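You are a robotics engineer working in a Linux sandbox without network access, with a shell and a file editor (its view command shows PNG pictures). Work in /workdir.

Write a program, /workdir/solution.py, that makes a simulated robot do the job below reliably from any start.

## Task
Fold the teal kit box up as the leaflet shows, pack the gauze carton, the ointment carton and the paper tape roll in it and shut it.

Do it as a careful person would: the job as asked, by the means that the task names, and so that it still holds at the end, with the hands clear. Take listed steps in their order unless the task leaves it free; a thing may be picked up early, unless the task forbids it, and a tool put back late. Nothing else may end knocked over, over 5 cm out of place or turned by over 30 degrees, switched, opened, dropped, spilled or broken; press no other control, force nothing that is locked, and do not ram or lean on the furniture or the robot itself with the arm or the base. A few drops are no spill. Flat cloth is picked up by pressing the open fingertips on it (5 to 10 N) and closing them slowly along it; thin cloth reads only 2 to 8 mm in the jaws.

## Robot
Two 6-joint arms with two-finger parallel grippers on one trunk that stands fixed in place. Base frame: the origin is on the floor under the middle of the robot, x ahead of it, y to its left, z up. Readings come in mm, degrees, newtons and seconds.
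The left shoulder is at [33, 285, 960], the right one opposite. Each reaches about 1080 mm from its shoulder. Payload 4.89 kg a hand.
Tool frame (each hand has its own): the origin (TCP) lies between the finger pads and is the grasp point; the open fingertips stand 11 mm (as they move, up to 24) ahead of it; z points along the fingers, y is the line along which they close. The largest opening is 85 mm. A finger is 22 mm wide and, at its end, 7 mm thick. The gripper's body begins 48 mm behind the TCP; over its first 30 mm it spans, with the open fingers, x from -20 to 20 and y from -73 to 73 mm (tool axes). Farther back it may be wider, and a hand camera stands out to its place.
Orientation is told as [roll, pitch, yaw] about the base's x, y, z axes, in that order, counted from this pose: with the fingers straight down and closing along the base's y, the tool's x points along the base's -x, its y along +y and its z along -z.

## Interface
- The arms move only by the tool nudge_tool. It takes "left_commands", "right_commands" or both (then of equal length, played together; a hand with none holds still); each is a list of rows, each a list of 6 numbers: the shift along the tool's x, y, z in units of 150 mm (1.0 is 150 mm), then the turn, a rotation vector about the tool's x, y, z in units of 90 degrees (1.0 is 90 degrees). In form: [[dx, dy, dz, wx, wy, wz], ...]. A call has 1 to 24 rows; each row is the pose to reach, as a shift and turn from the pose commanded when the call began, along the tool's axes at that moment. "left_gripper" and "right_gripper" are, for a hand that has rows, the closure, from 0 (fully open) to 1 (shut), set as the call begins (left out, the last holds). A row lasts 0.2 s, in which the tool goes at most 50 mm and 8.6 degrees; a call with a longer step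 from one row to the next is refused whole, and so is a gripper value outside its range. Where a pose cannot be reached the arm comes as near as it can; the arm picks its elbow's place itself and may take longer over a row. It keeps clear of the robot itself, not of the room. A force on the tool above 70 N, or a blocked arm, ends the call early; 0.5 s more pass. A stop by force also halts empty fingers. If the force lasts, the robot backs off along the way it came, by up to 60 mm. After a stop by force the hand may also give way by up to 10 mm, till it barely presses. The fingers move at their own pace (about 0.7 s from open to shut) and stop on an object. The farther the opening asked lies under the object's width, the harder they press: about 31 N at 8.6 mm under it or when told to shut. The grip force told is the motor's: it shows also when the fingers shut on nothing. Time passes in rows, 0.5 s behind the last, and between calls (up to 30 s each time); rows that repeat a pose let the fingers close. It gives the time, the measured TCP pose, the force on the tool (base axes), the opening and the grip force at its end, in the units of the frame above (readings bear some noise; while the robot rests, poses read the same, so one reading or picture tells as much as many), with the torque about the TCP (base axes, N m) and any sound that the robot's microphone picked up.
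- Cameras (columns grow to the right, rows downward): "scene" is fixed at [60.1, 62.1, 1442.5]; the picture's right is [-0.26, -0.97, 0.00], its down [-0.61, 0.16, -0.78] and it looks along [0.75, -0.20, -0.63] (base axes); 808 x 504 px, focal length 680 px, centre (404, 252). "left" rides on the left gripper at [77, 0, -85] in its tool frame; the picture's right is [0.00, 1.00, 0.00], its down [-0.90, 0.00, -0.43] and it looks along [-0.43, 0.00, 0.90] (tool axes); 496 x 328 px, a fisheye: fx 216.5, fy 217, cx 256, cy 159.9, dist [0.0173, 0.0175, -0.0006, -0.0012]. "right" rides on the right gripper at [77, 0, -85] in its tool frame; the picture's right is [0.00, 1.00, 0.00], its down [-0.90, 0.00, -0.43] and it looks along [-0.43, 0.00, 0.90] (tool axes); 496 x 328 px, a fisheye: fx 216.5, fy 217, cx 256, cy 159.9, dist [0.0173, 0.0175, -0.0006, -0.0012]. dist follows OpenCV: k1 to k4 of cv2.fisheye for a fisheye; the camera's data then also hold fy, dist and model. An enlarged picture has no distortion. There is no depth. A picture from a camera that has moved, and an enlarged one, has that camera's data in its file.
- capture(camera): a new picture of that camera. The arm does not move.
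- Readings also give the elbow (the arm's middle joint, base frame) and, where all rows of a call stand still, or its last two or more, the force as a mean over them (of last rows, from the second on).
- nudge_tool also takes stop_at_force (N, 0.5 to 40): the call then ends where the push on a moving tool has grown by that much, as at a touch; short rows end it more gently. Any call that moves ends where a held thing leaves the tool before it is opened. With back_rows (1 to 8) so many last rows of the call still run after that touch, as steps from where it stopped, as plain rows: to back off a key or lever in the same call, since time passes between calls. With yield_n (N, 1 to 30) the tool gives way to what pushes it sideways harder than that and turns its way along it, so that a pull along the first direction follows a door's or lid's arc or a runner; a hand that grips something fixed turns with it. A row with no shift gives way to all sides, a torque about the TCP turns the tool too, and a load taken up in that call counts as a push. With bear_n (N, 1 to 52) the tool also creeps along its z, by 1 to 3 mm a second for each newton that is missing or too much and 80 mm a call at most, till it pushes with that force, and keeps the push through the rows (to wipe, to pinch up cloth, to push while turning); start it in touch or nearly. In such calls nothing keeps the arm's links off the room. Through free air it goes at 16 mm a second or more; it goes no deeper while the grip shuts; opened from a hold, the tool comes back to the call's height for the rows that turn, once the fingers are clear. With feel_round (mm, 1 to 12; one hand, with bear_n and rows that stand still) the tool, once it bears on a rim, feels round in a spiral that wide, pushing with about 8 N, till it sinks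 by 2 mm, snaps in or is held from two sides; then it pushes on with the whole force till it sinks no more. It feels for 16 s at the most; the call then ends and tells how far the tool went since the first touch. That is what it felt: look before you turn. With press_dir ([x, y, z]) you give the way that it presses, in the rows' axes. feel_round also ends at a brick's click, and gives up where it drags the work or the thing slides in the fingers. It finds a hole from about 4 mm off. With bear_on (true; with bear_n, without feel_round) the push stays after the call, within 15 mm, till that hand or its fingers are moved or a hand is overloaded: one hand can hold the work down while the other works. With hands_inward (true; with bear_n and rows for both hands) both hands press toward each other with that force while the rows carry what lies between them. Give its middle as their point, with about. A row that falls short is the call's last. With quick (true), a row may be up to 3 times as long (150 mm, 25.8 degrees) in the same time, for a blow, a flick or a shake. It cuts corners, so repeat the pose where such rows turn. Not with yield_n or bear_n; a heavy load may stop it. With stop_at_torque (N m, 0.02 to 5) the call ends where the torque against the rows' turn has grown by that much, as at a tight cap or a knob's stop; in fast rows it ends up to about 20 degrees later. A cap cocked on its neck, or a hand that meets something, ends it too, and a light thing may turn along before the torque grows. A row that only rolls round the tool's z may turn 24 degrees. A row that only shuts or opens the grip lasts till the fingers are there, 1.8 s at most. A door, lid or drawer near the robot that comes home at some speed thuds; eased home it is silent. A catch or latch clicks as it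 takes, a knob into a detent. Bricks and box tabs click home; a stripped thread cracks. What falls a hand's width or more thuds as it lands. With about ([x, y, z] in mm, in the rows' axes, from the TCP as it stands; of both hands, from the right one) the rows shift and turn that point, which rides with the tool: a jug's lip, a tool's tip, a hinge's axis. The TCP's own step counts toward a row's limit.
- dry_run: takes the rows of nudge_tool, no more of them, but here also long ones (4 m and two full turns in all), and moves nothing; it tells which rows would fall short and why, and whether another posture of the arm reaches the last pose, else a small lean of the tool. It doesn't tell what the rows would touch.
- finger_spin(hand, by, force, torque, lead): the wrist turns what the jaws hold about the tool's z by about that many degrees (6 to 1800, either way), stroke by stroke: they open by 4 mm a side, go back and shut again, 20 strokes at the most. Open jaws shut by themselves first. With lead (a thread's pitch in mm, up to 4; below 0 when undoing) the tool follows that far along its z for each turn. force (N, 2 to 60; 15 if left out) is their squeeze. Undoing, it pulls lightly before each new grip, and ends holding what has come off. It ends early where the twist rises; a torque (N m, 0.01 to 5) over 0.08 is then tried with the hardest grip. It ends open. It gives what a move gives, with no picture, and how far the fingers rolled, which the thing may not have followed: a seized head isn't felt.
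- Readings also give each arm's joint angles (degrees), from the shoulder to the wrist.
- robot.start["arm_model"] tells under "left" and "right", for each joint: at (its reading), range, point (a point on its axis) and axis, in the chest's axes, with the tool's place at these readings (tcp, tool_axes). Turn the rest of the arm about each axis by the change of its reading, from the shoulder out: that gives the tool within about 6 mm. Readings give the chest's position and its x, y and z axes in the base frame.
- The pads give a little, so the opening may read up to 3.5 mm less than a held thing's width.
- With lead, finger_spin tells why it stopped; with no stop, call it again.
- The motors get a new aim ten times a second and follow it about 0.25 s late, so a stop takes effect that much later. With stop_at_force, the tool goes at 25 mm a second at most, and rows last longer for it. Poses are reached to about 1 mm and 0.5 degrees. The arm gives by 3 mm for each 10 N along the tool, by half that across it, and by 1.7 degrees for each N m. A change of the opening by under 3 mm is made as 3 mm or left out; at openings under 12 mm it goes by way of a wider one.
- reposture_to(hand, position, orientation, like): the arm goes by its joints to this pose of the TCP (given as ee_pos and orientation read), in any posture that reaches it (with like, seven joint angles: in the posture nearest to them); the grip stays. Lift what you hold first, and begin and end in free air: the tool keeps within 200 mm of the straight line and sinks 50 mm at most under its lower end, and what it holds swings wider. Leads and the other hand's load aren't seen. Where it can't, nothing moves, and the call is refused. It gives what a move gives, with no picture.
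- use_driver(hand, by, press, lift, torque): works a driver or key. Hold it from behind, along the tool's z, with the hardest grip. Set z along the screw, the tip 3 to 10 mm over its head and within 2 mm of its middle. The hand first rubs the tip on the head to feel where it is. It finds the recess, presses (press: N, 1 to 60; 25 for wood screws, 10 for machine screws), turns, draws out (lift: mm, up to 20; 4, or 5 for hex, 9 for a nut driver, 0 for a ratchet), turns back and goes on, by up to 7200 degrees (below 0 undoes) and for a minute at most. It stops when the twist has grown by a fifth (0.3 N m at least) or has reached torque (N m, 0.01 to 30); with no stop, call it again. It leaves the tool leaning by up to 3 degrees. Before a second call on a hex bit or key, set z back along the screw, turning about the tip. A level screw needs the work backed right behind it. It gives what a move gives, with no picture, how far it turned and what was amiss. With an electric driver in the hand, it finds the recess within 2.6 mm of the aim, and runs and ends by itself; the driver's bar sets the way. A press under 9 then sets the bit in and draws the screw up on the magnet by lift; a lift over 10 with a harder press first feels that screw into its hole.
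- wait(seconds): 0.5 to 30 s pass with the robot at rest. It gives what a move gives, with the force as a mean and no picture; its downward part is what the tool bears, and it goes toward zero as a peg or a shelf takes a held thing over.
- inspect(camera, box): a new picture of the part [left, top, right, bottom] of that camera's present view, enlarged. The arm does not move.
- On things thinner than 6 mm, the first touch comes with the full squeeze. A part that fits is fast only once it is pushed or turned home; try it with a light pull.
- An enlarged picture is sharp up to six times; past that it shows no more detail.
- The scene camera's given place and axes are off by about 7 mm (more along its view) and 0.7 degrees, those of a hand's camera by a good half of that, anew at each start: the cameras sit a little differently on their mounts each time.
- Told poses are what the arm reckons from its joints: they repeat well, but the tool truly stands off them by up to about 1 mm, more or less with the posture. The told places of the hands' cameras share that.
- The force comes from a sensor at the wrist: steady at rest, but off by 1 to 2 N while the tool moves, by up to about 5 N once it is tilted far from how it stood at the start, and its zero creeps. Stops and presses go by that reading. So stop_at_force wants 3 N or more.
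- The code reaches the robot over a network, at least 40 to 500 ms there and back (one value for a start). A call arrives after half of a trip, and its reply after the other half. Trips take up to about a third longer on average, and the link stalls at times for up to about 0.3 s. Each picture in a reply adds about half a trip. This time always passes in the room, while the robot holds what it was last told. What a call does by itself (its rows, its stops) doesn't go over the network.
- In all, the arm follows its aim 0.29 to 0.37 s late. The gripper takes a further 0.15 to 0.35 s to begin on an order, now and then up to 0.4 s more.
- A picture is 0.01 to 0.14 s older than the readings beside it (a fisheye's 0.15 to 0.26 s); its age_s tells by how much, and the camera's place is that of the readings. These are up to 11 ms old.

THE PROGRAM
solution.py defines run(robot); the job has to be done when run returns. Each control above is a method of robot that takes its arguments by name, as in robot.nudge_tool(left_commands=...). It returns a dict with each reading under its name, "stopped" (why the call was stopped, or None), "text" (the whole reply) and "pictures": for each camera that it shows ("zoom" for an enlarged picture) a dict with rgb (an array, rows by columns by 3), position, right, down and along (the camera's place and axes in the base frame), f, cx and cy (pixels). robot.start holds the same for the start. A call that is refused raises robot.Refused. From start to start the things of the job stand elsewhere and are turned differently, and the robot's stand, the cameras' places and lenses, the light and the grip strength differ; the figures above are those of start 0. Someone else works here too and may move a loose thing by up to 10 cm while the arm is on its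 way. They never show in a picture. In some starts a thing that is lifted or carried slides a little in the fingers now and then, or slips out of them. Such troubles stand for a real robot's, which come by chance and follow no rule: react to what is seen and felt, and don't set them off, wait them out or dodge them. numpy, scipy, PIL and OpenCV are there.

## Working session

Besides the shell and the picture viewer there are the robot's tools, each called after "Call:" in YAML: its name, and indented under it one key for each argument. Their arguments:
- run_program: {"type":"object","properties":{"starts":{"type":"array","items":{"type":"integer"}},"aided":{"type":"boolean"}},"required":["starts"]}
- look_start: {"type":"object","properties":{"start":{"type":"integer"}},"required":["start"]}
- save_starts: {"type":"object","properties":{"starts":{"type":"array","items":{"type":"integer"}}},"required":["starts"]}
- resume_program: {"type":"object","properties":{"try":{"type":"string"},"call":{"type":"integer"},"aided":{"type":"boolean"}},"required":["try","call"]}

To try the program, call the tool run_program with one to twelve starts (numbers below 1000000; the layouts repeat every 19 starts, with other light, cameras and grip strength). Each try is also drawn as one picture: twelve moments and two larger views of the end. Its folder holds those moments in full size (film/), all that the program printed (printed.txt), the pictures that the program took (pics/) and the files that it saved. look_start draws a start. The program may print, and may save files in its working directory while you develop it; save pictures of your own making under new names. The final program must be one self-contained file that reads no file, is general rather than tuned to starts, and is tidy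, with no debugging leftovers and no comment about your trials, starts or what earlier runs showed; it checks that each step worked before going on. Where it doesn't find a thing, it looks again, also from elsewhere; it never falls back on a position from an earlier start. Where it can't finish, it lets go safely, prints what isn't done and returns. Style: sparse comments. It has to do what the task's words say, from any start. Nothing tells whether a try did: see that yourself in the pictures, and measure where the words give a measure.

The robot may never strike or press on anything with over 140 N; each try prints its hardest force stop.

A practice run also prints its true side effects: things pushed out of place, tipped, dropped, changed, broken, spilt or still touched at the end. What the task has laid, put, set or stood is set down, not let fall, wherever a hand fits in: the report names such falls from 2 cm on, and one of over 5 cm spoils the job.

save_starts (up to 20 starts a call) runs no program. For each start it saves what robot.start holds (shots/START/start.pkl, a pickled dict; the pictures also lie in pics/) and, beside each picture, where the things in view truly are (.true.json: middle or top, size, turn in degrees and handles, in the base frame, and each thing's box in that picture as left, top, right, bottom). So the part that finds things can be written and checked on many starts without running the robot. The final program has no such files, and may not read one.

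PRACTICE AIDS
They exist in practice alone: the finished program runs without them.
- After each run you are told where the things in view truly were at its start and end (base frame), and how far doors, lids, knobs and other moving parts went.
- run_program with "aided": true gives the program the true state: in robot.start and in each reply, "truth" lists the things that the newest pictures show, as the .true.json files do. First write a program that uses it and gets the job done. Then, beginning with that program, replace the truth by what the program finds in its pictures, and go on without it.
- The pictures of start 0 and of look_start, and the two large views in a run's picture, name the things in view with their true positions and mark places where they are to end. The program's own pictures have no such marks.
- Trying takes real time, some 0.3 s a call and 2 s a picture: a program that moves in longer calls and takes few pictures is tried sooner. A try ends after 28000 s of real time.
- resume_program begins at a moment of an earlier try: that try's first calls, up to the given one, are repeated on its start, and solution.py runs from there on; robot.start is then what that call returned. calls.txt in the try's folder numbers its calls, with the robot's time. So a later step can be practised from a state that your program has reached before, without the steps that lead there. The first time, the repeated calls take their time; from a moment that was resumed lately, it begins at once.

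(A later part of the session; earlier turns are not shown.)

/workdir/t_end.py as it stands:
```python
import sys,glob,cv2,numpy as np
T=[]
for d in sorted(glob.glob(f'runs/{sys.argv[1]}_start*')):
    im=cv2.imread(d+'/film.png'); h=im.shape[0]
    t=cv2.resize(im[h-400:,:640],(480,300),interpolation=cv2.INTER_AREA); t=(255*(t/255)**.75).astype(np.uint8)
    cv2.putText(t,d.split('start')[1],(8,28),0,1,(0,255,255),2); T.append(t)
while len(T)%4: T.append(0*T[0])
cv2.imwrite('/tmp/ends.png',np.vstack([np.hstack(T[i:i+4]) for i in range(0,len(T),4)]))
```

Call:
run_program:
  starts: [136,137,138,139,140,141,142,143,144,145,146,147]

```text
start 136: the program ran to its end; ended at 1314 s after 557 calls; force stops 0; side effects: none; picture: runs/090_start136/film.png
truly, at the start (base frame, mm): teal kit box middle [751.0, -277.0, 741.0], turned 50.0 degrees; gauze carton middle [889.0, -529.0, 751.0], turned -103.0 degrees; teal kit box inside top [750.0, -276.0, 743.0], turned 50.0 degrees; ointment carton middle [1030.0, -400.0, 750.0], turned -166.0 degrees; paper tape roll middle [512.0, 142.0, 749.0], turned -93.0 degrees; teal kit box right lid wing middle [668.0, -72.0, 741.0], turned to 0.0 degrees (shut 90.0, open 0.0); leaflet middle [862.0, -47.0, 873.0], turned -42.0 degrees; teal kit box lid flap middle [535.0, -99.0, 741.0], turned to 0.0 degrees (shut 90.0, open 0.0); teal kit box left side middle [677.0, -366.0, 741.0], turned to 0.0 degrees (shut 90.0, open 0.0); teal kit box right back ear middle [749.0, -126.0, 741.0], turned to 0.0 degrees (shut 90.0, open 0.0); teal kit box lid middle [604.0, -155.0, 741.0], turned to 0.0 degrees (shut 90.0, open 0.0); teal kit box left front ear middle [754.0, -430.0, 741.0], turned to -0.0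 degrees (shut 90.0, open 0.0); teal kit box left back ear middle [602.0, -304.0, 741.0], turned to 0.0 degrees (shut 90.0, open 0.0); teal kit box back wall middle [675.0, -215.0, 741.0], turned to -0.0 degrees (shut 90.0, open 0.0); teal kit box left lid wing middle [534.0, -235.0, 741.0], turned to 0.0 degrees (shut 90.0, open 0.0); teal kit box right side middle [825.0, -188.0, 741.0], turned to 0.0 degrees (shut 90.0, open 0.0)
truly, at the end (base frame, mm): teal kit box middle [627.0, -249.0, 741.0], turned -139.0 degrees; gauze carton middle [636.0, -216.0, 754.0], turned -49.0 degrees; teal kit box inside top [628.0, -250.0, 743.0], turned -139.0 degrees; ointment carton middle [666.0, -282.0, 753.0], turned -139.0 degrees; paper tape roll middle [598.0, -264.0, 752.0], turned 128.0 degrees; teal kit box right lid wing middle [564.0, -307.0, 771.0], turned to 95.3 degrees (shut 90.0, open 0.0); teal kit box right side middle [557.0, -309.0, 766.0], turned to 89.2 degrees (shut 90.0, open 0.0)
truly, parts that move: teal kit box right lid wing turns from 90 (shut) to 0 (open) degrees: 0 at the start, 0 to 159.5 on the way, 95.3 at the end; teal kit box lid flap turns from 90 (shut) to 0 (open) degrees: 0 at the start, 0 to 107.7 on the way, 88.1 at the end; teal kit box left side turns from 90 (shut) to 0 (open) degrees: 0 at the start, 0 to 149.5 on the way, 90 at the end; teal kit box right back ear turns from 90 (shut) to 0 (open) degrees: 0 at the start, -24 to 154 on the way, 89.5 at the end; teal kit box lid turns from 90 (shut) to 0 (open) degrees: 0 at the start, -2.7 to 91.8 on the way, 91.8 at the end; teal kit box left front ear turns from 90 (shut) to 0 (open) degrees: -0 at the start, -40.3 to 155.4 on the way, 89.6 at the end; teal kit box left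 back ear turns from 90 (shut) to 0 (open) degrees: 0 at the start, -40.3 to 157.1 on the way, 93.3 at the end; teal kit box back wall turns from 90 (shut) to 0 (open) degrees: -0 at the start, -0.9 to 90.6 on the way, 88.5 at the end
The box is folded, packed and shut.

start 137: the program ran to its end; ended at 1161 s after 560 calls; force stops 0; side effects: none; picture: runs/090_start137/film.png
truly, at the start (base frame, mm): teal kit box middle [702.0, -165.0, 741.0], turned -154.0 degrees; gauze carton middle [1035.0, -276.0, 751.0], turned -159.0 degrees; teal kit box inside top [703.0, -167.0, 743.0], turned -154.0 degrees; ointment carton middle [947.0, -488.0, 750.0], turned -118.0 degrees; paper tape roll middle [535.0, 17.0, 749.0], turned -116.0 degrees; teal kit box inner wall middle [635.0, -28.0, 741.0], turned to -0.0 degrees (shut 90.0, open 0.0); teal kit box wall top middle [647.0, -52.0, 741.0], turned to -0.0 degrees (shut 90.0, open 0.0); teal kit box front wall middle [659.0, -77.0, 741.0], turned to -0.0 degrees (shut 90.0, open 0.0); teal kit box left front ear middle [762.0, -25.0, 741.0], turned to -0.0 degrees (shut 90.0, open 0.0); teal kit box right front ear middle [554.0, -126.0, 741.0], turned to -0.0 degrees (shut 90.0, open 0.0); teal kit box right lid wing middle [693.0, -386.0, 741.0], turned to 0.0 degrees (shut 90.0, open 0.0); teal kit box left side middle [806.0, -115.0, 741.0], turned to 0.0 degrees (shut 90.0, open 0.0); teal kit box right back ear middle [641.0, -304.0, 741.0], turned to 0.0 degrees (shut 90.0, open 0.0); leaflet middle [961.0, 16.0, 873.0], turned -45.0 degrees; teal kit box right side middle [598.0, -216.0, 741.0], turned to 0.0 degrees (shut 90.0, open 0.0); teal kit box lid middle [786.0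, -337.0, 741.0], turned to -0.0 degrees (shut 90.0, open 0.0)
truly, at the end (base frame, mm): teal kit box middle [560.0, -39.0, 741.0], turned -139.0 degrees; gauze carton middle [570.0, -5.0, 754.0], turned -48.0 degrees; teal kit box inside top [561.0, -40.0, 743.0], turned -139.0 degrees; ointment carton middle [584.0, -78.0, 753.0], turned -139.0 degrees; paper tape roll middle [530.0, -51.0, 752.0], turned 76.0 degrees
truly, parts that move: teal kit box inner wall turns from 90 (shut) to 0 (open) degrees: -0 at the start, -0 to 109.1 on the way, 96 at the end; teal kit box wall top turns from 90 (shut) to 0 (open) degrees: -0 at the start, -0 to 98.5 on the way, 83 at the end; teal kit box front wall turns from 90 (shut) to 0 (open) degrees: -0 at the start, -0 to 90.6 on the way, 89.4 at the end; teal kit box left front ear turns from 90 (shut) to 0 (open) degrees: -0 at the start, -33 to 156.4 on the way, 89.6 at the end; teal kit box right front ear turns from 90 (shut) to 0 (open) degrees: -0 at the start, -46.3 to 152.7 on the way, 89.6 at the end; teal kit box right lid wing turns from 90 (shut) to 0 (open) degrees: 0 at the start, 0 to 161.4 on the way, 96.4 at the end; teal kit box left side turns from 90 (shut) to 0 (open) degrees: 0 at the start, 0 to 147.8 on the way, 89.9 at the end; teal kit box right back ear turns from 90 (shut) to 0 (open) degrees: 0 at the start, -46.3 to 153.1 on the way, 89.8 at the end
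The box is folded, packed and shut.

start 138: the program ran to its end; ended at 1282 s after 641 calls; force stops 0; side effects: none; picture: runs/090_start138/film.png
truly, at the start (base frame, mm): teal kit box middle [658.0, -115.0, 741.0], turned -145.0 degrees; gauze carton middle [851.0, -414.0, 751.0], turned 4.0 degrees; teal kit box inside top [659.0, -116.0, 743.0], turned -145.0 degrees; ointment carton middle [1011.0, -366.0, 750.0], turned -116.0 degrees; paper tape roll middle [417.0, 71.0, 749.0], turned -15.0 degrees; teal kit box inner wall middle [570.0, 10.0, 741.0], turned to 0.0 degrees (shut 90.0, open 0.0); teal kit box wall top middle [586.0, -12.0, 741.0], turned to -0.0 degrees (shut 90.0, open 0.0); teal kit box front wall middle [601.0, -34.0, 741.0], turned to -0.0 degrees (shut 90.0, open 0.0); teal kit box left front ear middle [695.0, 34.0, 741.0], turned to -0.0 degrees (shut 90.0, open 0.0); teal kit box right back ear middle [619.0, -261.0, 741.0], turned to 0.0 degrees (shut 90.0, open 0.0); teal kit box right lid wing middle [683.0, -334.0, 741.0], turned to 0.0 degrees (shut 90.0, open 0.0); teal kit box right front ear middle [506.0, -99.0, 741.0], turned to -0.0 degrees (shut 90.0, open 0.0); teal kit box right side middle [563.0, -181.0, 741.0], turned to 0.0 degrees (shut 90.0, open 0.0); teal kit box left side middle [752.0, -48.0, 741.0], turned to 0.0 degrees (shut 90.0, open 0.0); teal kit box back wall middle [714.0, -195.0, 741.0], turned to -0.0 degrees (shut 90.0, open 0.0); teal kit box lid middle [768.0, -271.0, 741.0], turned to 0.0 degrees (shut 90.0, open 0.0)
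truly, at the end (base frame, mm): teal kit box middle [579.0, -134.0, 741.0], turned -138.0 degrees; gauze carton middle [588.0, -100.0, 754.0], turned 130.0 degrees; teal kit box inside top [580.0, -136.0, 743.0], turned -138.0 degrees; ointment carton middle [613.0, -165.0, 753.0], turned -138.0 degrees; paper tape roll middle [541.0, -154.0, 752.0], turned -3.0 degrees
truly, parts that move: teal kit box inner wall turns from 90 (shut) to 0 (open) degrees: 0 at the start, -0.1 to 108.8 on the way, 95 at the end; teal kit box wall top turns from 90 (shut) to 0 (open) degrees: -0 at the start, -0 to 98.6 on the way, 84.1 at the end; teal kit box front wall turns from 90 (shut) to 0 (open) degrees: -0 at the start, -0 to 90.6 on the way, 89.4 at the end; teal kit box left front ear turns from 90 (shut) to 0 (open) degrees: -0 at the start, -42.8 to 154.3 on the way, 89.6 at the end; teal kit box right back ear turns from 90 (shut) to 0 (open) degrees: 0 at the start, -38.9 to 155.5 on the way, 89.9 at the end; teal kit box right lid wing turns from 90 (shut) to 0 (open) degrees: 0 at the start, 0 to 159.5 on the way, 95.2 at the end; teal kit box right front ear turns from 90 (shut) to 0 (open) degrees: -0 at the start, -38.9 to 153.7 on the way, 89.6 at the end; teal kit box right side turns from 90 (shut) to 0 (open) degrees: 0 at the start, 0 to 149.1 on the way, 89.9 at the end
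The box is folded, packed and shut.

start 139: the program ran to its end; ended at 1228 s after 577 calls; force stops 0; side effects: none; picture: runs/090_start139/film.png
truly, at the start (base frame, mm): teal kit box middle [658.0, 308.0, 741.0], turned -110.0 degrees; gauze carton middle [1040.0, 215.0, 751.0], turned 32.0 degrees; teal kit box inside top [660.0, 307.0, 743.0], turned -110.0 degrees; ointment carton middle [1008.0, 353.0, 750.0], turned 58.0 degrees; paper tape roll middle [430.0, 224.0, 749.0], turned -3.0 degrees; leaflet middle [749.0, 594.0, 873.0], turned 1.0 degrees; teal kit box left front ear middle [605.0, 451.0, 741.0], turned to -0.0 degrees (shut 90.0, open 0.0); teal kit box left side middle [699.0, 416.0, 741.0], turned to 0.0 degrees (shut 90.0, open 0.0); teal kit box inner wall middle [515.0, 361.0, 741.0], turned to 0.0 degrees (shut 90.0, open 0.0); teal kit box wall top middle [541.0, 351.0, 741.0], turned to -0.0 degrees (shut 90.0, open 0.0); teal kit box front wall middle [566.0, 342.0, 741.0], turned to -0.0 degrees (shut 90.0, open 0.0); teal kit box left back ear middle [790.0, 382.0, 741.0], turned to 0.0 degrees (shut 90.0, open 0.0); teal kit box right side middle [618.0, 199.0, 741.0], turned to 0.0 degrees (shut 90.0, open 0.0); teal kit box right back ear middle [710.0, 165.0, 741.0], turned to 0.0 degrees (shut 90.0, open 0.0); teal kit box right front ear middle [525.0, 234.0, 741.0], turned to -0.0 degrees (shut 90.0, open 0.0); teal kit box back wall middle [751.0, 273.0, 741.0], turned to -0.0 degrees (shut 90.0, open 0.0)
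truly, at the end (base frame, mm): teal kit box middle [567.0, 268.0, 741.0], turned -96.0 degrees; gauze carton middle [551.0, 300.0, 754.0], turned -7.0 degrees; teal kit box inside top [568.0, 268.0, 743.0], turned -96.0 degrees; ointment carton middle [613.0, 272.0, 753.0], turned 85.0 degrees; paper tape roll middle [547.0, 238.0, 752.0], turned 42.0 degrees; teal kit box wall top middle [496.0, 275.0, 790.0], turned to 85.5 degrees (shut 90.0, open 0.0); teal kit box lid flap middle [504.0, 275.0, 770.0], turned to 87.7 degrees (shut 90.0, open 0.0); teal kit box front wall middle [493.0, 276.0, 766.0], turned to 89.4 degrees (shut 90.0, open 0.0); teal kit box inner wall middle [500.0, 275.0, 766.0], turned to 93.6 degrees (shut 90.0, open 0.0); teal kit box left lid wing middle [579.0, 354.0, 771.0], turned to 92.9 degrees (shut 90.0, open 0.0); teal kit box lid middle [573.0, 268.0, 789.0], turned to 92.1 degrees (shut 90.0, open 0.0); teal kit box left side middle [576.0, 360.0, 766.0], turned to 89.2 degrees (shut 90.0, open 0.0)
truly, parts that move: teal kit box left front ear turns from 90 (shut) to 0 (open) degrees: -0 at the start, -27.9 to 156.1 on the way, 89.6 at the end; teal kit box left side turns from 90 (shut) to 0 (open) degrees: 0 at the start, 0 to 146.4 on the way, 89.2 at the end; teal kit box inner wall turns from 90 (shut) to 0 (open) degrees: 0 at the start, 0 to 108.6 on the way, 93.6 at the end; teal kit box wall top turns from 90 (shut) to 0 (open) degrees: -0 at the start, -0 to 98.5 on the way, 85.5 at the end; teal kit box front wall turns from 90 (shut) to 0 (open) degrees: -0 at the start, -0 to 90.6 on the way, 89.4 at the end; teal kit box left back ear turns from 90 (shut) to 0 (open) degrees: 0 at the start, -27.9 to 156.6 on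 the way, 89.4 at the end; teal kit box right side turns from 90 (shut) to 0 (open) degrees: 0 at the start, 0 to 150.2 on the way, 90 at the end; teal kit box right back ear turns from 90 (shut) to 0 (open) degrees: 0 at the start, -42.8 to 154.6 on the way, 91.9 at the end
The ointment carton has to be taken anew: stopped in row 10 (left hand): the held thing left the tool.
The box is folded, packed and shut.

start 140: the program ran to its end; ended at 1308 s after 539 calls; force stops 0; side effects: none; picture: runs/090_start140/film.png
truly, at the start (base frame, mm): teal kit box middle [678.0, -135.0, 741.0], turned -134.0 degrees; gauze carton middle [1075.0, -367.0, 751.0], turned -148.0 degrees; teal kit box inside top [679.0, -137.0, 743.0], turned -134.0 degrees; ointment carton middle [970.0, -340.0, 750.0], turned 92.0 degrees; paper tape roll middle [483.0, 8.0, 749.0], turned -152.0 degrees; teal kit box inner wall middle [569.0, -29.0, 741.0], turned to 0.0 degrees (shut 90.0, open 0.0); teal kit box wall top middle [588.0, -48.0, 741.0], turned to -0.0 degrees (shut 90.0, open 0.0); teal kit box left front ear middle [687.0, 17.0, 741.0], turned to -0.0 degrees (shut 90.0, open 0.0); teal kit box front wall middle [608.0, -67.0, 741.0], turned to -0.0 degrees (shut 90.0, open 0.0); teal kit box right back ear middle [668.0, -286.0, 741.0], turned to 0.0 degrees (shut 90.0, open 0.0); teal kit box right side middle [598.0, -219.0, 741.0], turned to 0.0 degrees (shut 90.0, open 0.0); teal kit box right front ear middle [526.0, -149.0, 741.0], turned to -0.0 degrees (shut 90.0, open 0.0); teal kit box left side middle [759.0, -52.0, 741.0], turned to 0.0 degrees (shut 90.0, open 0.0); teal kit box right lid wing middle [745.0, -346.0, 741.0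], turned to 0.0 degrees (shut 90.0, open 0.0)
truly, at the end (base frame, mm): teal kit box middle [644.0, -195.0, 741.0], turned -140.0 degrees; gauze carton middle [653.0, -160.0, 754.0], turned -49.0 degrees; teal kit box inside top [646.0, -196.0, 743.0], turned -140.0 degrees; ointment carton middle [680.0, -224.0, 753.0], turned 40.0 degrees; paper tape roll middle [609.0, -214.0, 752.0], turned 38.0 degrees
truly, parts that move: teal kit box inner wall turns from 90 (shut) to 0 (open) degrees: 0 at the start, 0 to 109.2 on the way, 96.1 at the end; teal kit box wall top turns from 90 (shut) to 0 (open) degrees: -0 at the start, -0 to 98.9 on the way, 83 at the end; teal kit box left front ear turns from 90 (shut) to 0 (open) degrees: -0 at the start, -21.7 to 151.8 on the way, 89.6 at the end; teal kit box front wall turns from 90 (shut) to 0 (open) degrees: -0 at the start, -0 to 90.7 on the way, 89.4 at the end; teal kit box right back ear turns from 90 (shut) to 0 (open) degrees: 0 at the start, -47.1 to 155 on the way, 90.2 at the end; teal kit box right side turns from 90 (shut) to 0 (open) degrees: 0 at the start, 0 to 151.3 on the way, 90.6 at the end; teal kit box right front ear turns from 90 (shut) to 0 (open) degrees: -0 at the start, -47.2 to 153.6 on the way, 89.6 at the end; teal kit box left side turns from 90 (shut) to 0 (open) degrees: 0 at the start, 0 to 143.9 on the way, 88.9 at the end
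The box is folded, packed and shut.

start 141: the program ran to its end; ended at 1354 s after 549 calls; force stops 0; side effects: none; picture: runs/090_start141/film.png
truly, at the start (base frame, mm): teal kit box middle [763.0, -186.0, 741.0], turned -125.0 degrees; gauze carton middle [871.0, -464.0, 751.0], turned 9.0 degrees; teal kit box inside top [764.0, -187.0, 743.0], turned -125.0 degrees; ointment carton middle [1028.0, -454.0, 750.0], turned 164.0 degrees; paper tape roll middle [563.0, 143.0, 749.0], turned 117.0 degrees; teal kit box inner wall middle [638.0, -98.0, 741.0], turned to 0.0 degrees (shut 90.0, open 0.0); teal kit box right side middle [695.0, -280.0, 741.0], turned to 0.0 degrees (shut 90.0, open 0.0); teal kit box right front ear middle [614.0, -222.0, 741.0], turned to -0.0 degrees (shut 90.0, open 0.0); teal kit box wall top middle [660.0, -113.0, 741.0], turned to -0.0 degrees (shut 90.0, open 0.0); teal kit box left front ear middle [748.0, -34.0, 741.0], turned to -0.0 degrees (shut 90.0, open 0.0); teal kit box front wall middle [683.0, -129.0, 741.0], turned to -0.0 degrees (shut 90.0, open 0.0); teal kit box right back ear middle [775.0, -337.0, 741.0], turned to 0.0 degrees (shut 90.0, open 0.0); teal kit box right lid wing middle [860.0, -385.0, 741.0], turned to 0.0 degrees (shut 90.0, open 0.0); teal kit box left side middle [830.0, -92.0, 741.0], turned to 0.0 degrees (shut 90.0, open 0.0); leaflet middle [951.0, 29.0, 873.0], turned -45.0 degrees
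truly, at the end (base frame, mm): teal kit box middle [557.0, -41.0, 741.0], turned -139.0 degrees; gauze carton middle [567.0, -9.0, 754.0], turned 132.0 degrees; teal kit box inside top [559.0, -42.0, 743.0], turned -139.0 degrees; ointment carton middle [593.0, -71.0, 753.0], turned -138.0 degrees; paper tape roll middle [528.0, -55.0, 752.0], turned 9.0 degrees
truly, parts that move: teal kit box inner wall turns from 90 (shut) to 0 (open) degrees: 0 at the start, -0.1 to 109 on the way, 94.7 at the end; teal kit box right side turns from 90 (shut) to 0 (open) degrees: 0 at the start, 0 to 149.1 on the way, 90.2 at the end; teal kit box right front ear turns from 90 (shut) to 0 (open) degrees: -0 at the start, -38.6 to 155.3 on the way, 89.6 at the end; teal kit box wall top turns from 90 (shut) to 0 (open) degrees: -0 at the start, -0 to 98.6 on the way, 84.4 at the end; teal kit box left front ear turns from 90 (shut) to 0 (open) degrees: -0 at the start, -44.7 to 156.5 on the way, 89.6 at the end; teal kit box front wall turns from 90 (shut) to 0 (open) degrees: -0 at the start, -0 to 90.7 on the way, 89.4 at the end; teal kit box right back ear turns from 90 (shut) to 0 (open) degrees: 0 at the start, -38.6 to 155.1 on the way, 89.7 at the end; teal kit box right lid wing turns from 90 (shut) to 0 (open) degrees: 0 at the start, 0 to 161.5 on the way, 96.5 at the end
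The box is folded, packed and shut.

start 142: the program ran to its end; ended at 1149 s after 539 calls; force stops 0; side effects: none; picture: runs/090_start142/film.png
truly, at the start (base frame, mm): teal kit box middle [627.0, -232.0, 741.0], turned -130.0 degrees; gauze carton middle [1020.0, -331.0, 751.0], turned -65.0 degrees; teal kit box inside top [628.0, -233.0, 743.0], turned -130.0 degrees; ointment carton middle [965.0, -560.0, 750.0], turned 39.0 degrees; paper tape roll middle [572.0, 0.0, 749.0], turned 17.0 degrees; teal kit box left front ear middle [625.0, -79.0, 741.0], turned to -0.0 degrees (shut 90.0, open 0.0); leaflet middle [869.0, -36.0, 873.0], turned -45.0 degrees; teal kit box left side middle [702.0, -143.0, 741.0], turned to 0.0 degrees (shut 90.0, open 0.0); teal kit box inner wall middle [510.0, -133.0, 741.0], turned to 0.0 degrees (shut 90.0, open 0.0); teal kit box wall top middle [531.0, -151.0, 741.0], turned to -0.0 degrees (shut 90.0, open 0.0); teal kit box front wall middle [552.0, -168.0, 741.0], turned to -0.0 degrees (shut 90.0, open 0.0); teal kit box left back ear middle [776.0, -206.0, 741.0], turned to 0.0 degrees (shut 90.0, open 0.0); teal kit box right back ear middle [628.0, -383.0, 741.0], turned to 0.0 degrees (shut 90.0, open 0.0); teal kit box right lid wing middle [708.0, -437.0, 741.0], turned to 0.0 degrees (shut 90.0, open 0.0); teal kit box right side middle [553.0, -320.0, 741.0], turned to 0.0 degrees (shut 90.0, open 0.0); teal kit box back wall middle [702.0, -295.0, 741.0], turned to -0.0 degrees (shut 90.0, open 0.0)
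truly, at the end (base frame, mm): teal kit box middle [627.0, -243.0, 741.0], turned -140.0 degrees; gauze carton middle [637.0, -211.0, 754.0], turned 41.0 degrees; teal kit box inside top [628.0, -244.0, 743.0], turned -140.0 degrees; ointment carton middle [664.0, -271.0, 753.0], turned 41.0 degrees; paper tape roll middle [597.0, -256.0, 752.0], turned 26.0 degrees; teal kit box right lid wing middle [564.0, -301.0, 773.0], turned to 94.8 degrees (shut 90.0, open 0.0); teal kit box right side middle [557.0, -302.0, 766.0], turned to 90.1 degrees (shut 90.0, open 0.0)
truly, parts that move: teal kit box left front ear turns from 90 (shut) to 0 (open) degrees: -0 at the start, -21.6 to 161.4 on the way, 89.6 at the end; teal kit box left side turns from 90 (shut) to 0 (open) degrees: 0 at the start, 0 to 143.8 on the way, 88.9 at the end; teal kit box inner wall turns from 90 (shut) to 0 (open) degrees: 0 at the start, 0 to 109.2 on the way, 95.7 at the end; teal kit box wall top turns from 90 (shut) to 0 (open) degrees: -0 at the start, -0 to 97.9 on the way, 83.3 at the end; teal kit box front wall turns from 90 (shut) to 0 (open) degrees: -0 at the start, -0 to 90.9 on the way, 89.4 at the end; teal kit box left back ear turns from 90 (shut) to 0 (open) degrees: 0 at the start, -21.5 to 154.5 on the way, 91.7 at the end; teal kit box right back ear turns from 90 (shut) to 0 (open) degrees: 0 at the start, -41 to 154.4 on the way, 89.7 at the end; teal kit box right lid wing turns from 90 (shut) to 0 (open) degrees: 0 at the start, 0 to 158.7 on the way, 94.8 at the end
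The box is folded, packed and shut.

start 143: the program ran to its end; ended at 1204 s after 506 calls; force stops 0; side effects: none; picture: runs/090_start143/film.png
truly, at the start (base frame, mm): teal kit box middle [741.0, -39.0, 741.0], turned -121.0 degrees; gauze carton middle [941.0, -324.0, 751.0], turned -172.0 degrees; teal kit box inside top [743.0, -39.0, 743.0], turned -121.0 degrees; ointment carton middle [1051.0, -279.0, 750.0], turned -91.0 degrees; paper tape roll middle [619.0, 198.0, 749.0], turned -60.0 degrees; teal kit box inner wall middle [611.0, 41.0, 741.0], turned to 0.0 degrees (shut 90.0, open 0.0); teal kit box wall top middle [634.0, 27.0, 741.0], turned to -0.0 degrees (shut 90.0, open 0.0); teal kit box front wall middle [658.0, 13.0, 741.0], turned to -0.0 degrees (shut 90.0, open 0.0); teal kit box left front ear middle [716.0, 112.0, 741.0], turned to -0.0 degrees (shut 90.0, open 0.0); teal kit box right back ear middle [765.0, -188.0, 741.0], turned to 0.0 degrees (shut 90.0, open 0.0); teal kit box right front ear middle [596.0, -85.0, 741.0], turned to -0.0 degrees (shut 90.0, open 0.0); teal kit box right lid wing middle [853.0, -229.0, 741.0], turned to 0.0 degrees (shut 90.0, open 0.0); teal kit box right side middle [681.0, -137.0, 741.0], turned to 0.0 degrees (shut 90.0, open 0.0); teal kit box left side middle [802.0, 60.0, 741.0], turned to 0.0 degrees (shut 90.0, open 0.0); teal kit box back wall middle [825.0, -90.0, 741.0], turned to -0.0 degrees (shut 90.0, open 0.0)
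truly, at the end (base frame, mm): teal kit box middle [678.0, -17.0, 741.0], turned -140.0 degrees; gauze carton middle [690.0, 16.0, 754.0], turned -50.0 degrees; teal kit box inside top [679.0, -18.0, 743.0], turned -140.0 degrees; ointment carton middle [701.0, -62.0, 753.0], turned 40.0 degrees; paper tape roll middle [647.0, -32.0, 752.0], turned -20.0 degrees
truly, parts that move: teal kit box inner wall turns from 90 (shut) to 0 (open) degrees: 0 at the start, -0.1 to 109.2 on the way, 94.8 at the end; teal kit box wall top turns from 90 (shut) to 0 (open) degrees: -0 at the start, -0 to 98.6 on the way, 84.3 at the end; teal kit box front wall turns from 90 (shut) to 0 (open) degrees: -0 at the start, -0 to 90.7 on the way, 89.4 at the end; teal kit box left front ear turns from 90 (shut) to 0 (open) degrees: -0 at the start, -38.7 to 157.1 on the way, 89.6 at the end; teal kit box right back ear turns from 90 (shut) to 0 (open) degrees: 0 at the start, -48.2 to 154.2 on the way, 90.6 at the end; teal kit box right front ear turns from 90 (shut) to 0 (open) degrees: -0 at the start, -48.2 to 157.1 on the way, 89.6 at the end; teal kit box right lid wing turns from 90 (shut) to 0 (open) degrees: 0 at the start, 0 to 160.8 on the way, 96.1 at the end; teal kit box right side turns from 90 (shut) to 0 (open) degrees: 0 at the start, 0 to 151.6 on the way, 90.5 at the end
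The box is folded, packed and shut.

start 144: the program ran to its end; ended at 1293 s after 504 calls; force stops 0; side effects: none; picture: runs/090_start144/film.png
truly, at the start (base frame, mm): teal kit box middle [676.0, -82.0, 741.0], turned -139.0 degrees; gauze carton middle [1066.0, -436.0, 751.0], turned 68.0 degrees; teal kit box inside top [678.0, -84.0, 743.0], turned -139.0 degrees; ointment carton middle [950.0, -343.0, 750.0], turned -176.0 degrees; paper tape roll middle [559.0, 224.0, 749.0], turned 135.0 degrees; teal kit box left front ear middle [698.0, 69.0, 741.0], turned to -0.0 degrees (shut 90.0, open 0.0); teal kit box inner wall middle [576.0, 33.0, 741.0], turned to 0.0 degrees (shut 90.0, open 0.0); teal kit box wall top middle [594.0, 13.0, 741.0], turned to -0.0 degrees (shut 90.0, open 0.0); teal kit box front wall middle [612.0, -8.0, 741.0], turned to -0.0 degrees (shut 90.0, open 0.0); teal kit box left side middle [764.0, -7.0, 741.0], turned to 0.0 degrees (shut 90.0, open 0.0); teal kit box right back ear middle [653.0, -232.0, 741.0], turned to 0.0 degrees (shut 90.0, open 0.0); teal kit box right side middle [589.0, -158.0, 741.0], turned to 0.0 degrees (shut 90.0, open 0.0); teal kit box right lid wing middle [724.0, -298.0, 741.0], turned to 0.0 degrees (shut 90.0, open 0.0); leaflet middle [940.0, 34.0, 873.0], turned -45.0 degrees; teal kit box right front ear middle [524.0, -82.0, 741.0], turned to -0.0 degrees (shut 90.0, open 0.0); teal kit box back wall middle [741.0, -157.0, 741.0], turned to -0.0 degrees (shut 90.0, open 0.0)
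truly, at the end (base frame, mm): teal kit box middle [544.0, -22.0, 741.0], turned -140.0 degrees; gauze carton middle [556.0, 8.0, 754.0], turned -138.0 degrees; teal kit box inside top [545.0, -24.0, 743.0], turned -140.0 degrees; ointment carton middle [583.0, -55.0, 753.0], turned -139.0 degrees; paper tape roll middle [514.0, -38.0, 752.0], turned -4.0 degrees
truly, parts that move: teal kit box left front ear turns from 90 (shut) to 0 (open) degrees: -0 at the start, -27.9 to 152.5 on the way, 89.6 at the end; teal kit box inner wall turns from 90 (shut) to 0 (open) degrees: 0 at the start, 0 to 109.1 on the way, 95.2 at the end; teal kit box wall top turns from 90 (shut) to 0 (open) degrees: -0 at the start, -0 to 98.5 on the way, 83.9 at the end; teal kit box front wall turns from 90 (shut) to 0 (open) degrees: -0 at the start, -0 to 90.6 on the way, 89.4 at the end; teal kit box left side turns from 90 (shut) to 0 (open) degrees: 0 at the start, 0 to 146.5 on the way, 89.4 at the end; teal kit box right back ear turns from 90 (shut) to 0 (open) degrees: 0 at the start, -41.4 to 155.1 on the way, 89.8 at the end; teal kit box right side turns from 90 (shut) to 0 (open) degrees: 0 at the start, 0 to 149.8 on the way, 89.9 at the end; teal kit box right lid wing turns from 90 (shut) to 0 (open) degrees: 0 at the start, 0 to 161.4 on the way, 96.5 at the end
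The box is folded, packed and shut.

start 145: the program ran to its end; ended at 1350 s after 551 calls; force stops 0; side effects: none; picture: runs/090_start145/film.png
truly, at the start (base frame, mm): teal kit box middle [641.0, 252.0, 741.0], turned -114.0 degrees; gauze carton middle [1068.0, 381.0, 751.0], turned -3.0 degrees; teal kit box inside top [643.0, 252.0, 743.0], turned -114.0 degrees; ointment carton middle [1007.0, 240.0, 750.0], turned -10.0 degrees; paper tape roll middle [393.0, 419.0, 749.0], turned -30.0 degrees; leaflet middle [690.0, 539.0, 873.0], turned 0.0 degrees; teal kit box left front ear middle [597.0, 398.0, 741.0], turned to -0.0 degrees (shut 90.0, open 0.0); teal kit box inner wall middle [502.0, 314.0, 741.0], turned to -0.0 degrees (shut 90.0, open 0.0); teal kit box wall top middle [526.0, 303.0, 741.0], turned to -0.0 degrees (shut 90.0, open 0.0); teal kit box front wall middle [551.0, 292.0, 741.0], turned to -0.0 degrees (shut 90.0, open 0.0); teal kit box right side middle [594.0, 147.0, 741.0], turned to 0.0 degrees (shut 90.0, open 0.0); teal kit box right back ear middle [683.0, 107.0, 741.0], turned to 0.0 degrees (shut 90.0, open 0.0); teal kit box left side middle [688.0, 358.0, 741.0], turned to 0.0 degrees (shut 90.0, open 0.0); teal kit box right front ear middle [503.0, 187.0, 741.0], turned to -0.0 degrees (shut 90.0, open 0.0); teal kit box right lid wing middle [776.0, 77.0, 741.0], turned to 0.0 degrees (shut 90.0, open 0.0); teal kit box left back ear middle [777.0, 318.0, 741.0], turned to 0.0 degrees (shut 90.0, open 0.0)
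truly, at the end (base frame, mm): teal kit box middle [557.0, 216.0, 741.0], turned -95.0 degrees; gauze carton middle [541.0, 247.0, 754.0], turned -4.0 degrees; teal kit box inside top [559.0, 216.0, 743.0], turned -95.0 degrees; ointment carton middle [606.0, 204.0, 753.0], turned -95.0 degrees; paper tape roll middle [537.0, 187.0, 752.0], turned -76.0 degrees; teal kit box wall top middle [486.0, 223.0, 790.0], turned to 84.7 degrees (shut 90.0, open 0.0); teal kit box front wall middle [483.0, 223.0, 766.0], turned to 89.4 degrees (shut 90.0, open 0.0); teal kit box inner wall middle [490.0, 222.0, 767.0], turned to 94.4 degrees (shut 90.0, open 0.0); teal kit box lid flap middle [494.0, 222.0, 767.0], turned to 86.1 degrees (shut 90.0, open 0.0); teal kit box lid middle [564.0, 215.0, 788.0], turned to 93.6 degrees (shut 90.0, open 0.0); teal kit box left lid wing middle [569.0, 299.0, 770.0], turned to 99.6 degrees (shut 90.0, open 0.0); teal kit box left side middle [565.0, 307.0, 766.0], turned to 89.4 degrees (shut 90.0, open 0.0); teal kit box right front ear middle [480.0, 161.0, 765.0], turned to 89.6 degrees (shut 90.0, open 0.0)
truly, parts that move: teal kit box left front ear turns from 90 (shut) to 0 (open) degrees: -0 at the start, -25.7 to 162 on the way, 89.6 at the end; teal kit box inner wall turns from 90 (shut) to 0 (open) degrees: -0 at the start, -0 to 108.8 on the way, 94.4 at the end; teal kit box wall top turns from 90 (shut) to 0 (open) degrees: -0 at the start, -0 to 98.7 on the way, 84.7 at the end; teal kit box front wall turns from 90 (shut) to 0 (open) degrees: -0 at the start, -0 to 90.8 on the way, 89.4 at the end; teal kit box right side turns from 90 (shut) to 0 (open) degrees: 0 at the start, 0 to 152.2 on the way, 91.3 at the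 end; teal kit box right back ear turns from 90 (shut) to 0 (open) degrees: 0 at the start, -50.3 to 154.2 on the way, 91.8 at the end; teal kit box left side turns from 90 (shut) to 0 (open) degrees: 0 at the start, 0 to 145.3 on the way, 89.4 at the end; teal kit box right front ear turns from 90 (shut) to 0 (open) degrees: -0 at the start, -50.4 to 160.3 on the way, 89.6 at the end
The box is folded, packed and shut.

start 146: the program ran to its end; ended at 1342 s after 556 calls; force stops 0; side effects: none; picture: runs/090_start146/film.png
truly, at the start (base frame, mm): teal kit box middle [720.0, -156.0, 741.0], turned -162.0 degrees; gauze carton middle [932.0, -473.0, 751.0], turned 27.0 degrees; teal kit box inside top [720.0, -157.0, 743.0], turned -162.0 degrees; ointment carton middle [1054.0, -425.0, 750.0], turned -90.0 degrees; paper tape roll middle [671.0, 199.0, 749.0], turned -14.0 degrees; teal kit box inner wall middle [672.0, -11.0, 741.0], turned to -0.0 degrees (shut 90.0, open 0.0); teal kit box wall top middle [680.0, -36.0, 741.0], turned to -0.0 degrees (shut 90.0, open 0.0); teal kit box right front ear middle [579.0, -97.0, 741.0], turned to -0.0 degrees (shut 90.0, open 0.0); teal kit box front wall middle [689.0, -62.0, 741.0], turned to -0.0 degrees (shut 90.0, open 0.0); teal kit box right lid wing middle [680.0, -373.0, 741.0], turned to 0.0 degrees (shut 90.0, open 0.0); teal kit box right back ear middle [641.0, -285.0, 741.0], turned to 0.0 degrees (shut 90.0, open 0.0); teal kit box left front ear middle [798.0, -25.0, 741.0], turned to -0.0 degrees (shut 90.0, open 0.0); teal kit box right side middle [610.0, -192.0, 741.0], turned to 0.0 degrees (shut 90.0, open 0.0); teal kit box lid middle [779.0, -337.0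, 741.0], turned to -0.0 degrees (shut 90.0, open 0.0); teal kit box back wall middle [750.0, -249.0, 741.0], turned to -0.0 degrees (shut 90.0, open 0.0); teal kit box lid flap middle [807.0, -421.0, 741.0], turned to 0.0 degrees (shut 90.0, open 0.0)
truly, at the end (base frame, mm): teal kit box middle [560.0, -36.0, 741.0], turned -140.0 degrees; gauze carton middle [571.0, -4.0, 754.0], turned 131.0 degrees; teal kit box inside top [561.0, -38.0, 743.0], turned -140.0 degrees
truly, parts that move: teal kit box inner wall turns from 90 (shut) to 0 (open) degrees: -0 at the start, -0 to 108.8 on the way, 94.9 at the end; teal kit box wall top turns from 90 (shut) to 0 (open) degrees: -0 at the start, -0 to 98.6 on the way, 84.2 at the end; teal kit box right front ear turns from 90 (shut) to 0 (open) degrees: -0 at the start, -50.9 to 152.7 on the way, 89.6 at the end; teal kit box front wall turns from 90 (shut) to 0 (open) degrees: -0 at the start, -0 to 90.6 on the way, 89.4 at the end; teal kit box right lid wing turns from 90 (shut) to 0 (open) degrees: 0 at the start, 0 to 161.3 on the way, 96.4 at the end; teal kit box right back ear turns from 90 (shut) to 0 (open) degrees: 0 at the start, -50.9 to 154.1 on the way, 90.2 at the end; teal kit box left front ear turns from 90 (shut) to 0 (open) degrees: -0 at the start, -34.6 to 155.2 on the way, 89.6 at the end; teal kit box right side turns from 90 (shut) to 0 (open) degrees: 0 at the start, 0 to 152.3 on the way, 90.3 at the end
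The gauze carton has to be taken anew: stopped in row 10 (right hand): the held thing left the tool.
The box is folded, packed and shut.

start 147: the program ran to its end; ended at 1125 s after 532 calls; force stops 0; side effects: none; picture: runs/090_start147/film.png
truly, at the start (base frame, mm): teal kit box middle [616.0, 319.0, 741.0], turned -107.0 degrees; gauze carton middle [959.0, 199.0, 751.0], turned -76.0 degrees; teal kit box inside top [618.0, 319.0, 743.0], turned -107.0 degrees; ointment carton middle [1077.0, 202.0, 750.0], turned -30.0 degrees; paper tape roll middle [368.0, 319.0, 749.0], turned -57.0 degrees; teal kit box left front ear middle [555.0, 459.0, 741.0], turned to -0.0 degrees (shut 90.0, open 0.0); teal kit box inner wall middle [470.0, 365.0, 741.0], turned to 0.0 degrees (shut 90.0, open 0.0); teal kit box wall top middle [496.0, 357.0, 741.0], turned to -0.0 degrees (shut 90.0, open 0.0); teal kit box front wall middle [522.0, 348.0, 741.0], turned to -0.0 degrees (shut 90.0, open 0.0); teal kit box left side middle [650.0, 430.0, 741.0], turned to 0.0 degrees (shut 90.0, open 0.0); leaflet middle [735.0, 595.0, 873.0], turned 1.0 degrees; teal kit box right front ear middle [486.0, 239.0, 741.0], turned to -0.0 degrees (shut 90.0, open 0.0); teal kit box left back ear middle [744.0, 400.0, 741.0], turned to 0.0 degrees (shut 90.0, open 0.0); teal kit box right back ear middle [675.0, 180.0, 741.0], turned to 0.0 degrees (shut 90.0, open 0.0); teal kit box back wall middle [710.0, 290.0, 741.0], turned to -0.0 degrees (shut 90.0, open 0.0); teal kit box right side middle [582.0, 209.0, 741.0], turned to 0.0 degrees (shut 90.0, open 0.0)
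truly, at the end (base frame, mm): teal kit box middle [565.0, 268.0, 741.0], turned -96.0 degrees; gauze carton middle [549.0, 299.0, 754.0], turned -5.0 degrees; teal kit box inside top [567.0, 268.0, 743.0], turned -96.0 degrees; ointment carton middle [613.0, 255.0, 753.0], turned -96.0 degrees; paper tape roll middle [546.0, 238.0, 752.0], turned -3.0 degrees; teal kit box wall top middle [494.0, 275.0, 790.0], turned to 84.0 degrees (shut 90.0, open 0.0); teal kit box lid flap middle [503.0, 274.0, 771.0], turned to 87.4 degrees (shut 90.0, open 0.0); teal kit box front wall middle [491.0, 275.0, 766.0], turned to 89.4 degrees (shut 90.0, open 0.0); teal kit box inner wall middle [498.0, 275.0, 767.0], turned to 95.1 degrees (shut 90.0, open 0.0); teal kit box left lid wing middle [578.0, 352.0, 772.0], turned to 95.7 degrees (shut 90.0, open 0.0); teal kit box lid middle [572.0, 267.0, 790.0], turned to 92.2 degrees (shut 90.0, open 0.0); teal kit box left side middle [575.0, 359.0, 766.0], turned to 89.1 degrees (shut 90.0, open 0.0)
truly, parts that move: teal kit box left front ear turns from 90 (shut) to 0 (open) degrees: -0 at the start, -23.9 to 155.5 on the way, 89.6 at the end; teal kit box inner wall turns from 90 (shut) to 0 (open) degrees: 0 at the start, 0 to 108.8 on the way, 95.1 at the end; teal kit box wall top turns from 90 (shut) to 0 (open) degrees: -0 at the start, -0 to 97.6 on the way, 84 at the end; teal kit box front wall turns from 90 (shut) to 0 (open) degrees: -0 at the start, -0 to 90.8 on the way, 89.4 at the end; teal kit box left side turns from 90 (shut) to 0 (open) degrees: 0 at the start, 0 to 144.6 on the way, 89.1 at the end; teal kit box right front ear turns from 90 (shut) to 0 (open) degrees: -0 at the start, -45.2 to 158.9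 on the way, 89.6 at the end; teal kit box left back ear turns from 90 (shut) to 0 (open) degrees: 0 at the start, -23.9 to 157.2 on the way, 91 at the end; teal kit box right back ear turns from 90 (shut) to 0 (open) degrees: 0 at the start, -45.2 to 153.9 on the way, 91 at the end
The box is folded, packed and shut.
```

```bash
cd /workdir && python t_end.py 090
```

```text
(no output)
```

View /tmp/ends.png

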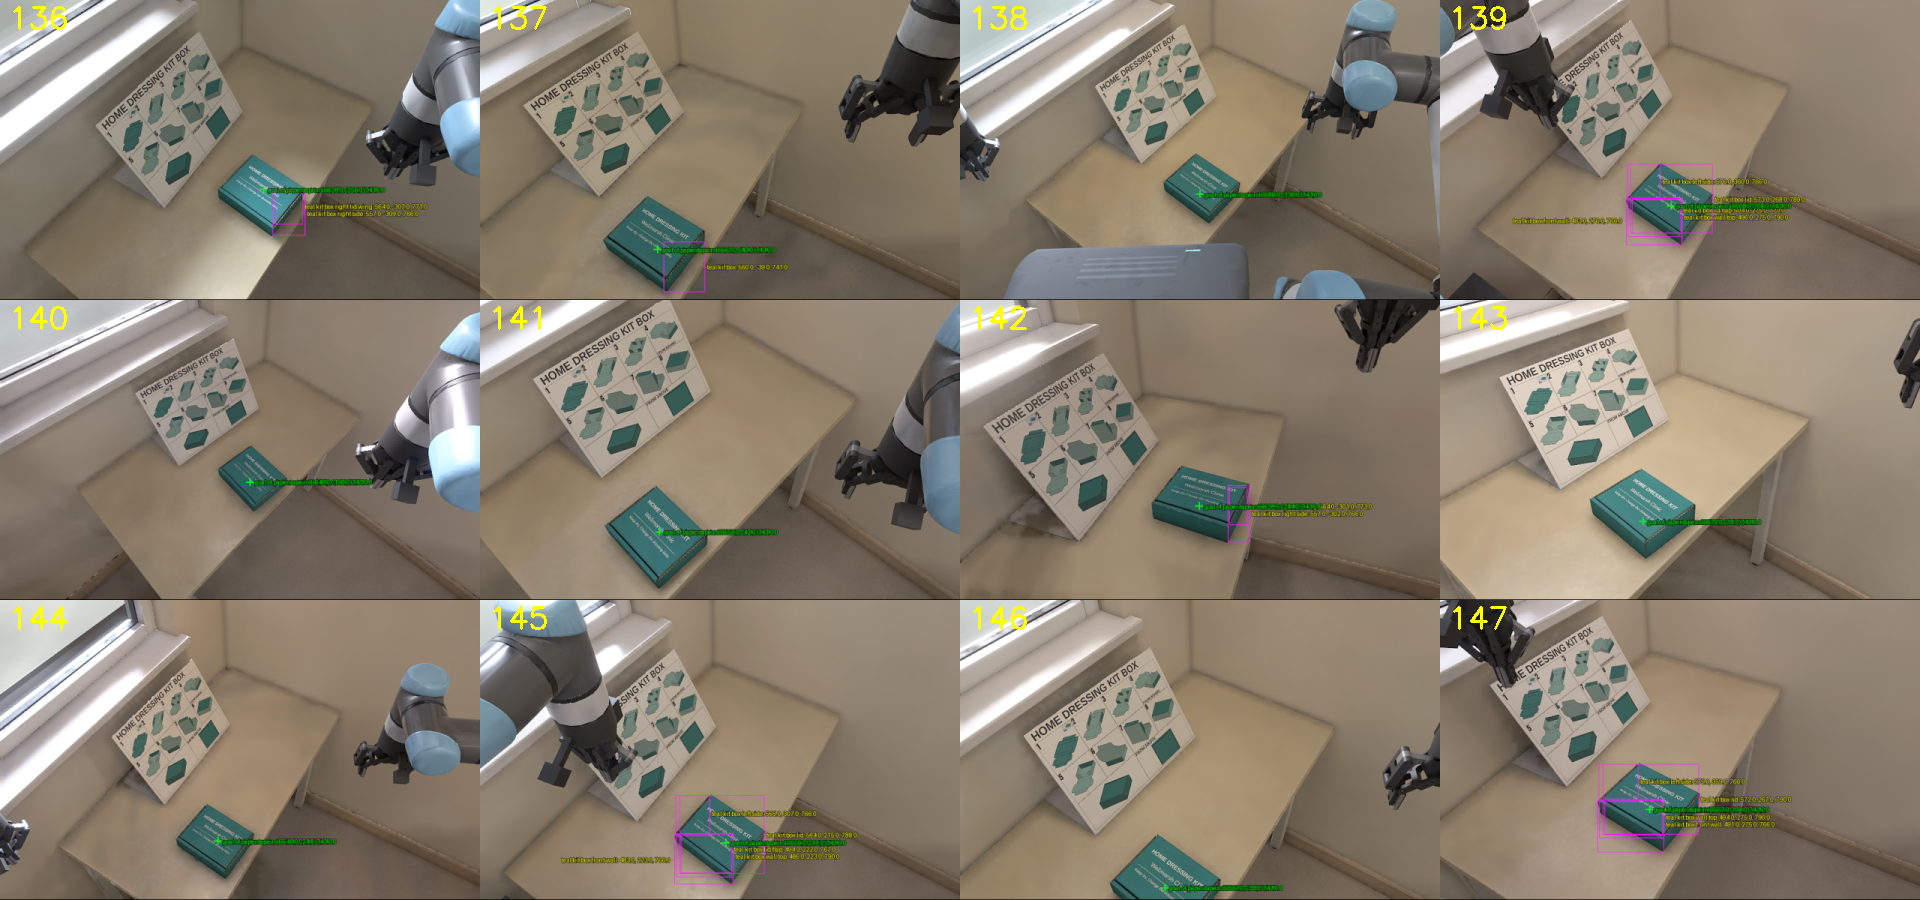

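```bash
cd /workdir && ls runs/090_start146 runs/090_start146/film; ls runs/090_start146/pics/*.png | tail -32 | xargs -n1 basename | tr '\n' ' '; tail -45 runs/090_start146/calls.txt | cut -c1-90
```

```text
runs/090_start146:
calls.txt
film
film.png
pics
printed.txt
solution.py

runs/090_start146/film:
00_0s.png
01_42s.png
02_86s.png
03_162s.png
04_235s.png
05_332s.png
06_424s.png
07_591s.png
08_814s.png
09_1009s.png
10_1152s.png
11_1342s.png
539_zoom.png 540_right.png 550_zoom.png 551_zoom.png 552_right.png 558_zoom.png 559_zoom.png 560_right.png 561_zoom.png 562_zoom.png 563_right.png 564_zoom.png 565_zoom.png 566_zoom.png 567_zoom.png 568_zoom.png 569_right.png 570_zoom.png 571_zoom.png 572_right.png 577_zoom.png 578_zoom.png 579_zoom.png 593_zoom.png 594_zoom.png 595_zoom.png 598_zoom.png 599_zoom.png 600_zoom.png 605_zoom.png 606_zoom.png 607_zoom.png 512 1248.3 s inspect
513 1248.8 s inspect
514 1249.3 s inspect
515 1250.2 s inspect
516 1250.8 s inspect
517 1251.3 s capture
518 1252.5 s inspect
519 1253.1 s inspect
520 1253.6 s capture
521 1259.8 s nudge_tool
522 1261.4 s nudge_tool
523 1266.0 s nudge_tool
524 1268.0 s nudge_tool
525 1268.4 s inspect
526 1268.9 s inspect
527 1269.4 s inspect
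528 1272.0 s nudge_tool
529 1274.4 s nudge_tool
530 1276.2 s nudge_tool
531 1279.2 s nudge_tool
532 1281.6 s nudge_tool
533 1287.4 s nudge_tool
534 1289.8 s nudge_tool
535 1292.8 s nudge_tool
536 1297.6 s nudge_tool
537 1301.4 s nudge_tool
538 1304.2 s nudge_tool
539 1308.0 s nudge_tool
540 1308.3 s inspect
541 1308.9 s inspect
542 1309.4 s inspect
543 1315.2 s nudge_tool
544 1320.0 s nudge_tool
545 1320.4 s inspect
546 1321.0 s inspect
547 1321.5 s inspect
548 1324.0 s nudge_tool
549 1328.5 s nudge_tool
550 1329.9 s nudge_tool
551 1332.3 s nudge_tool
552 1332.6 s inspect
553 1333.2 s inspect
554 1333.7 s inspect
555 1340.0 s nudge_tool
556 1342.2 s nudge_tool
```

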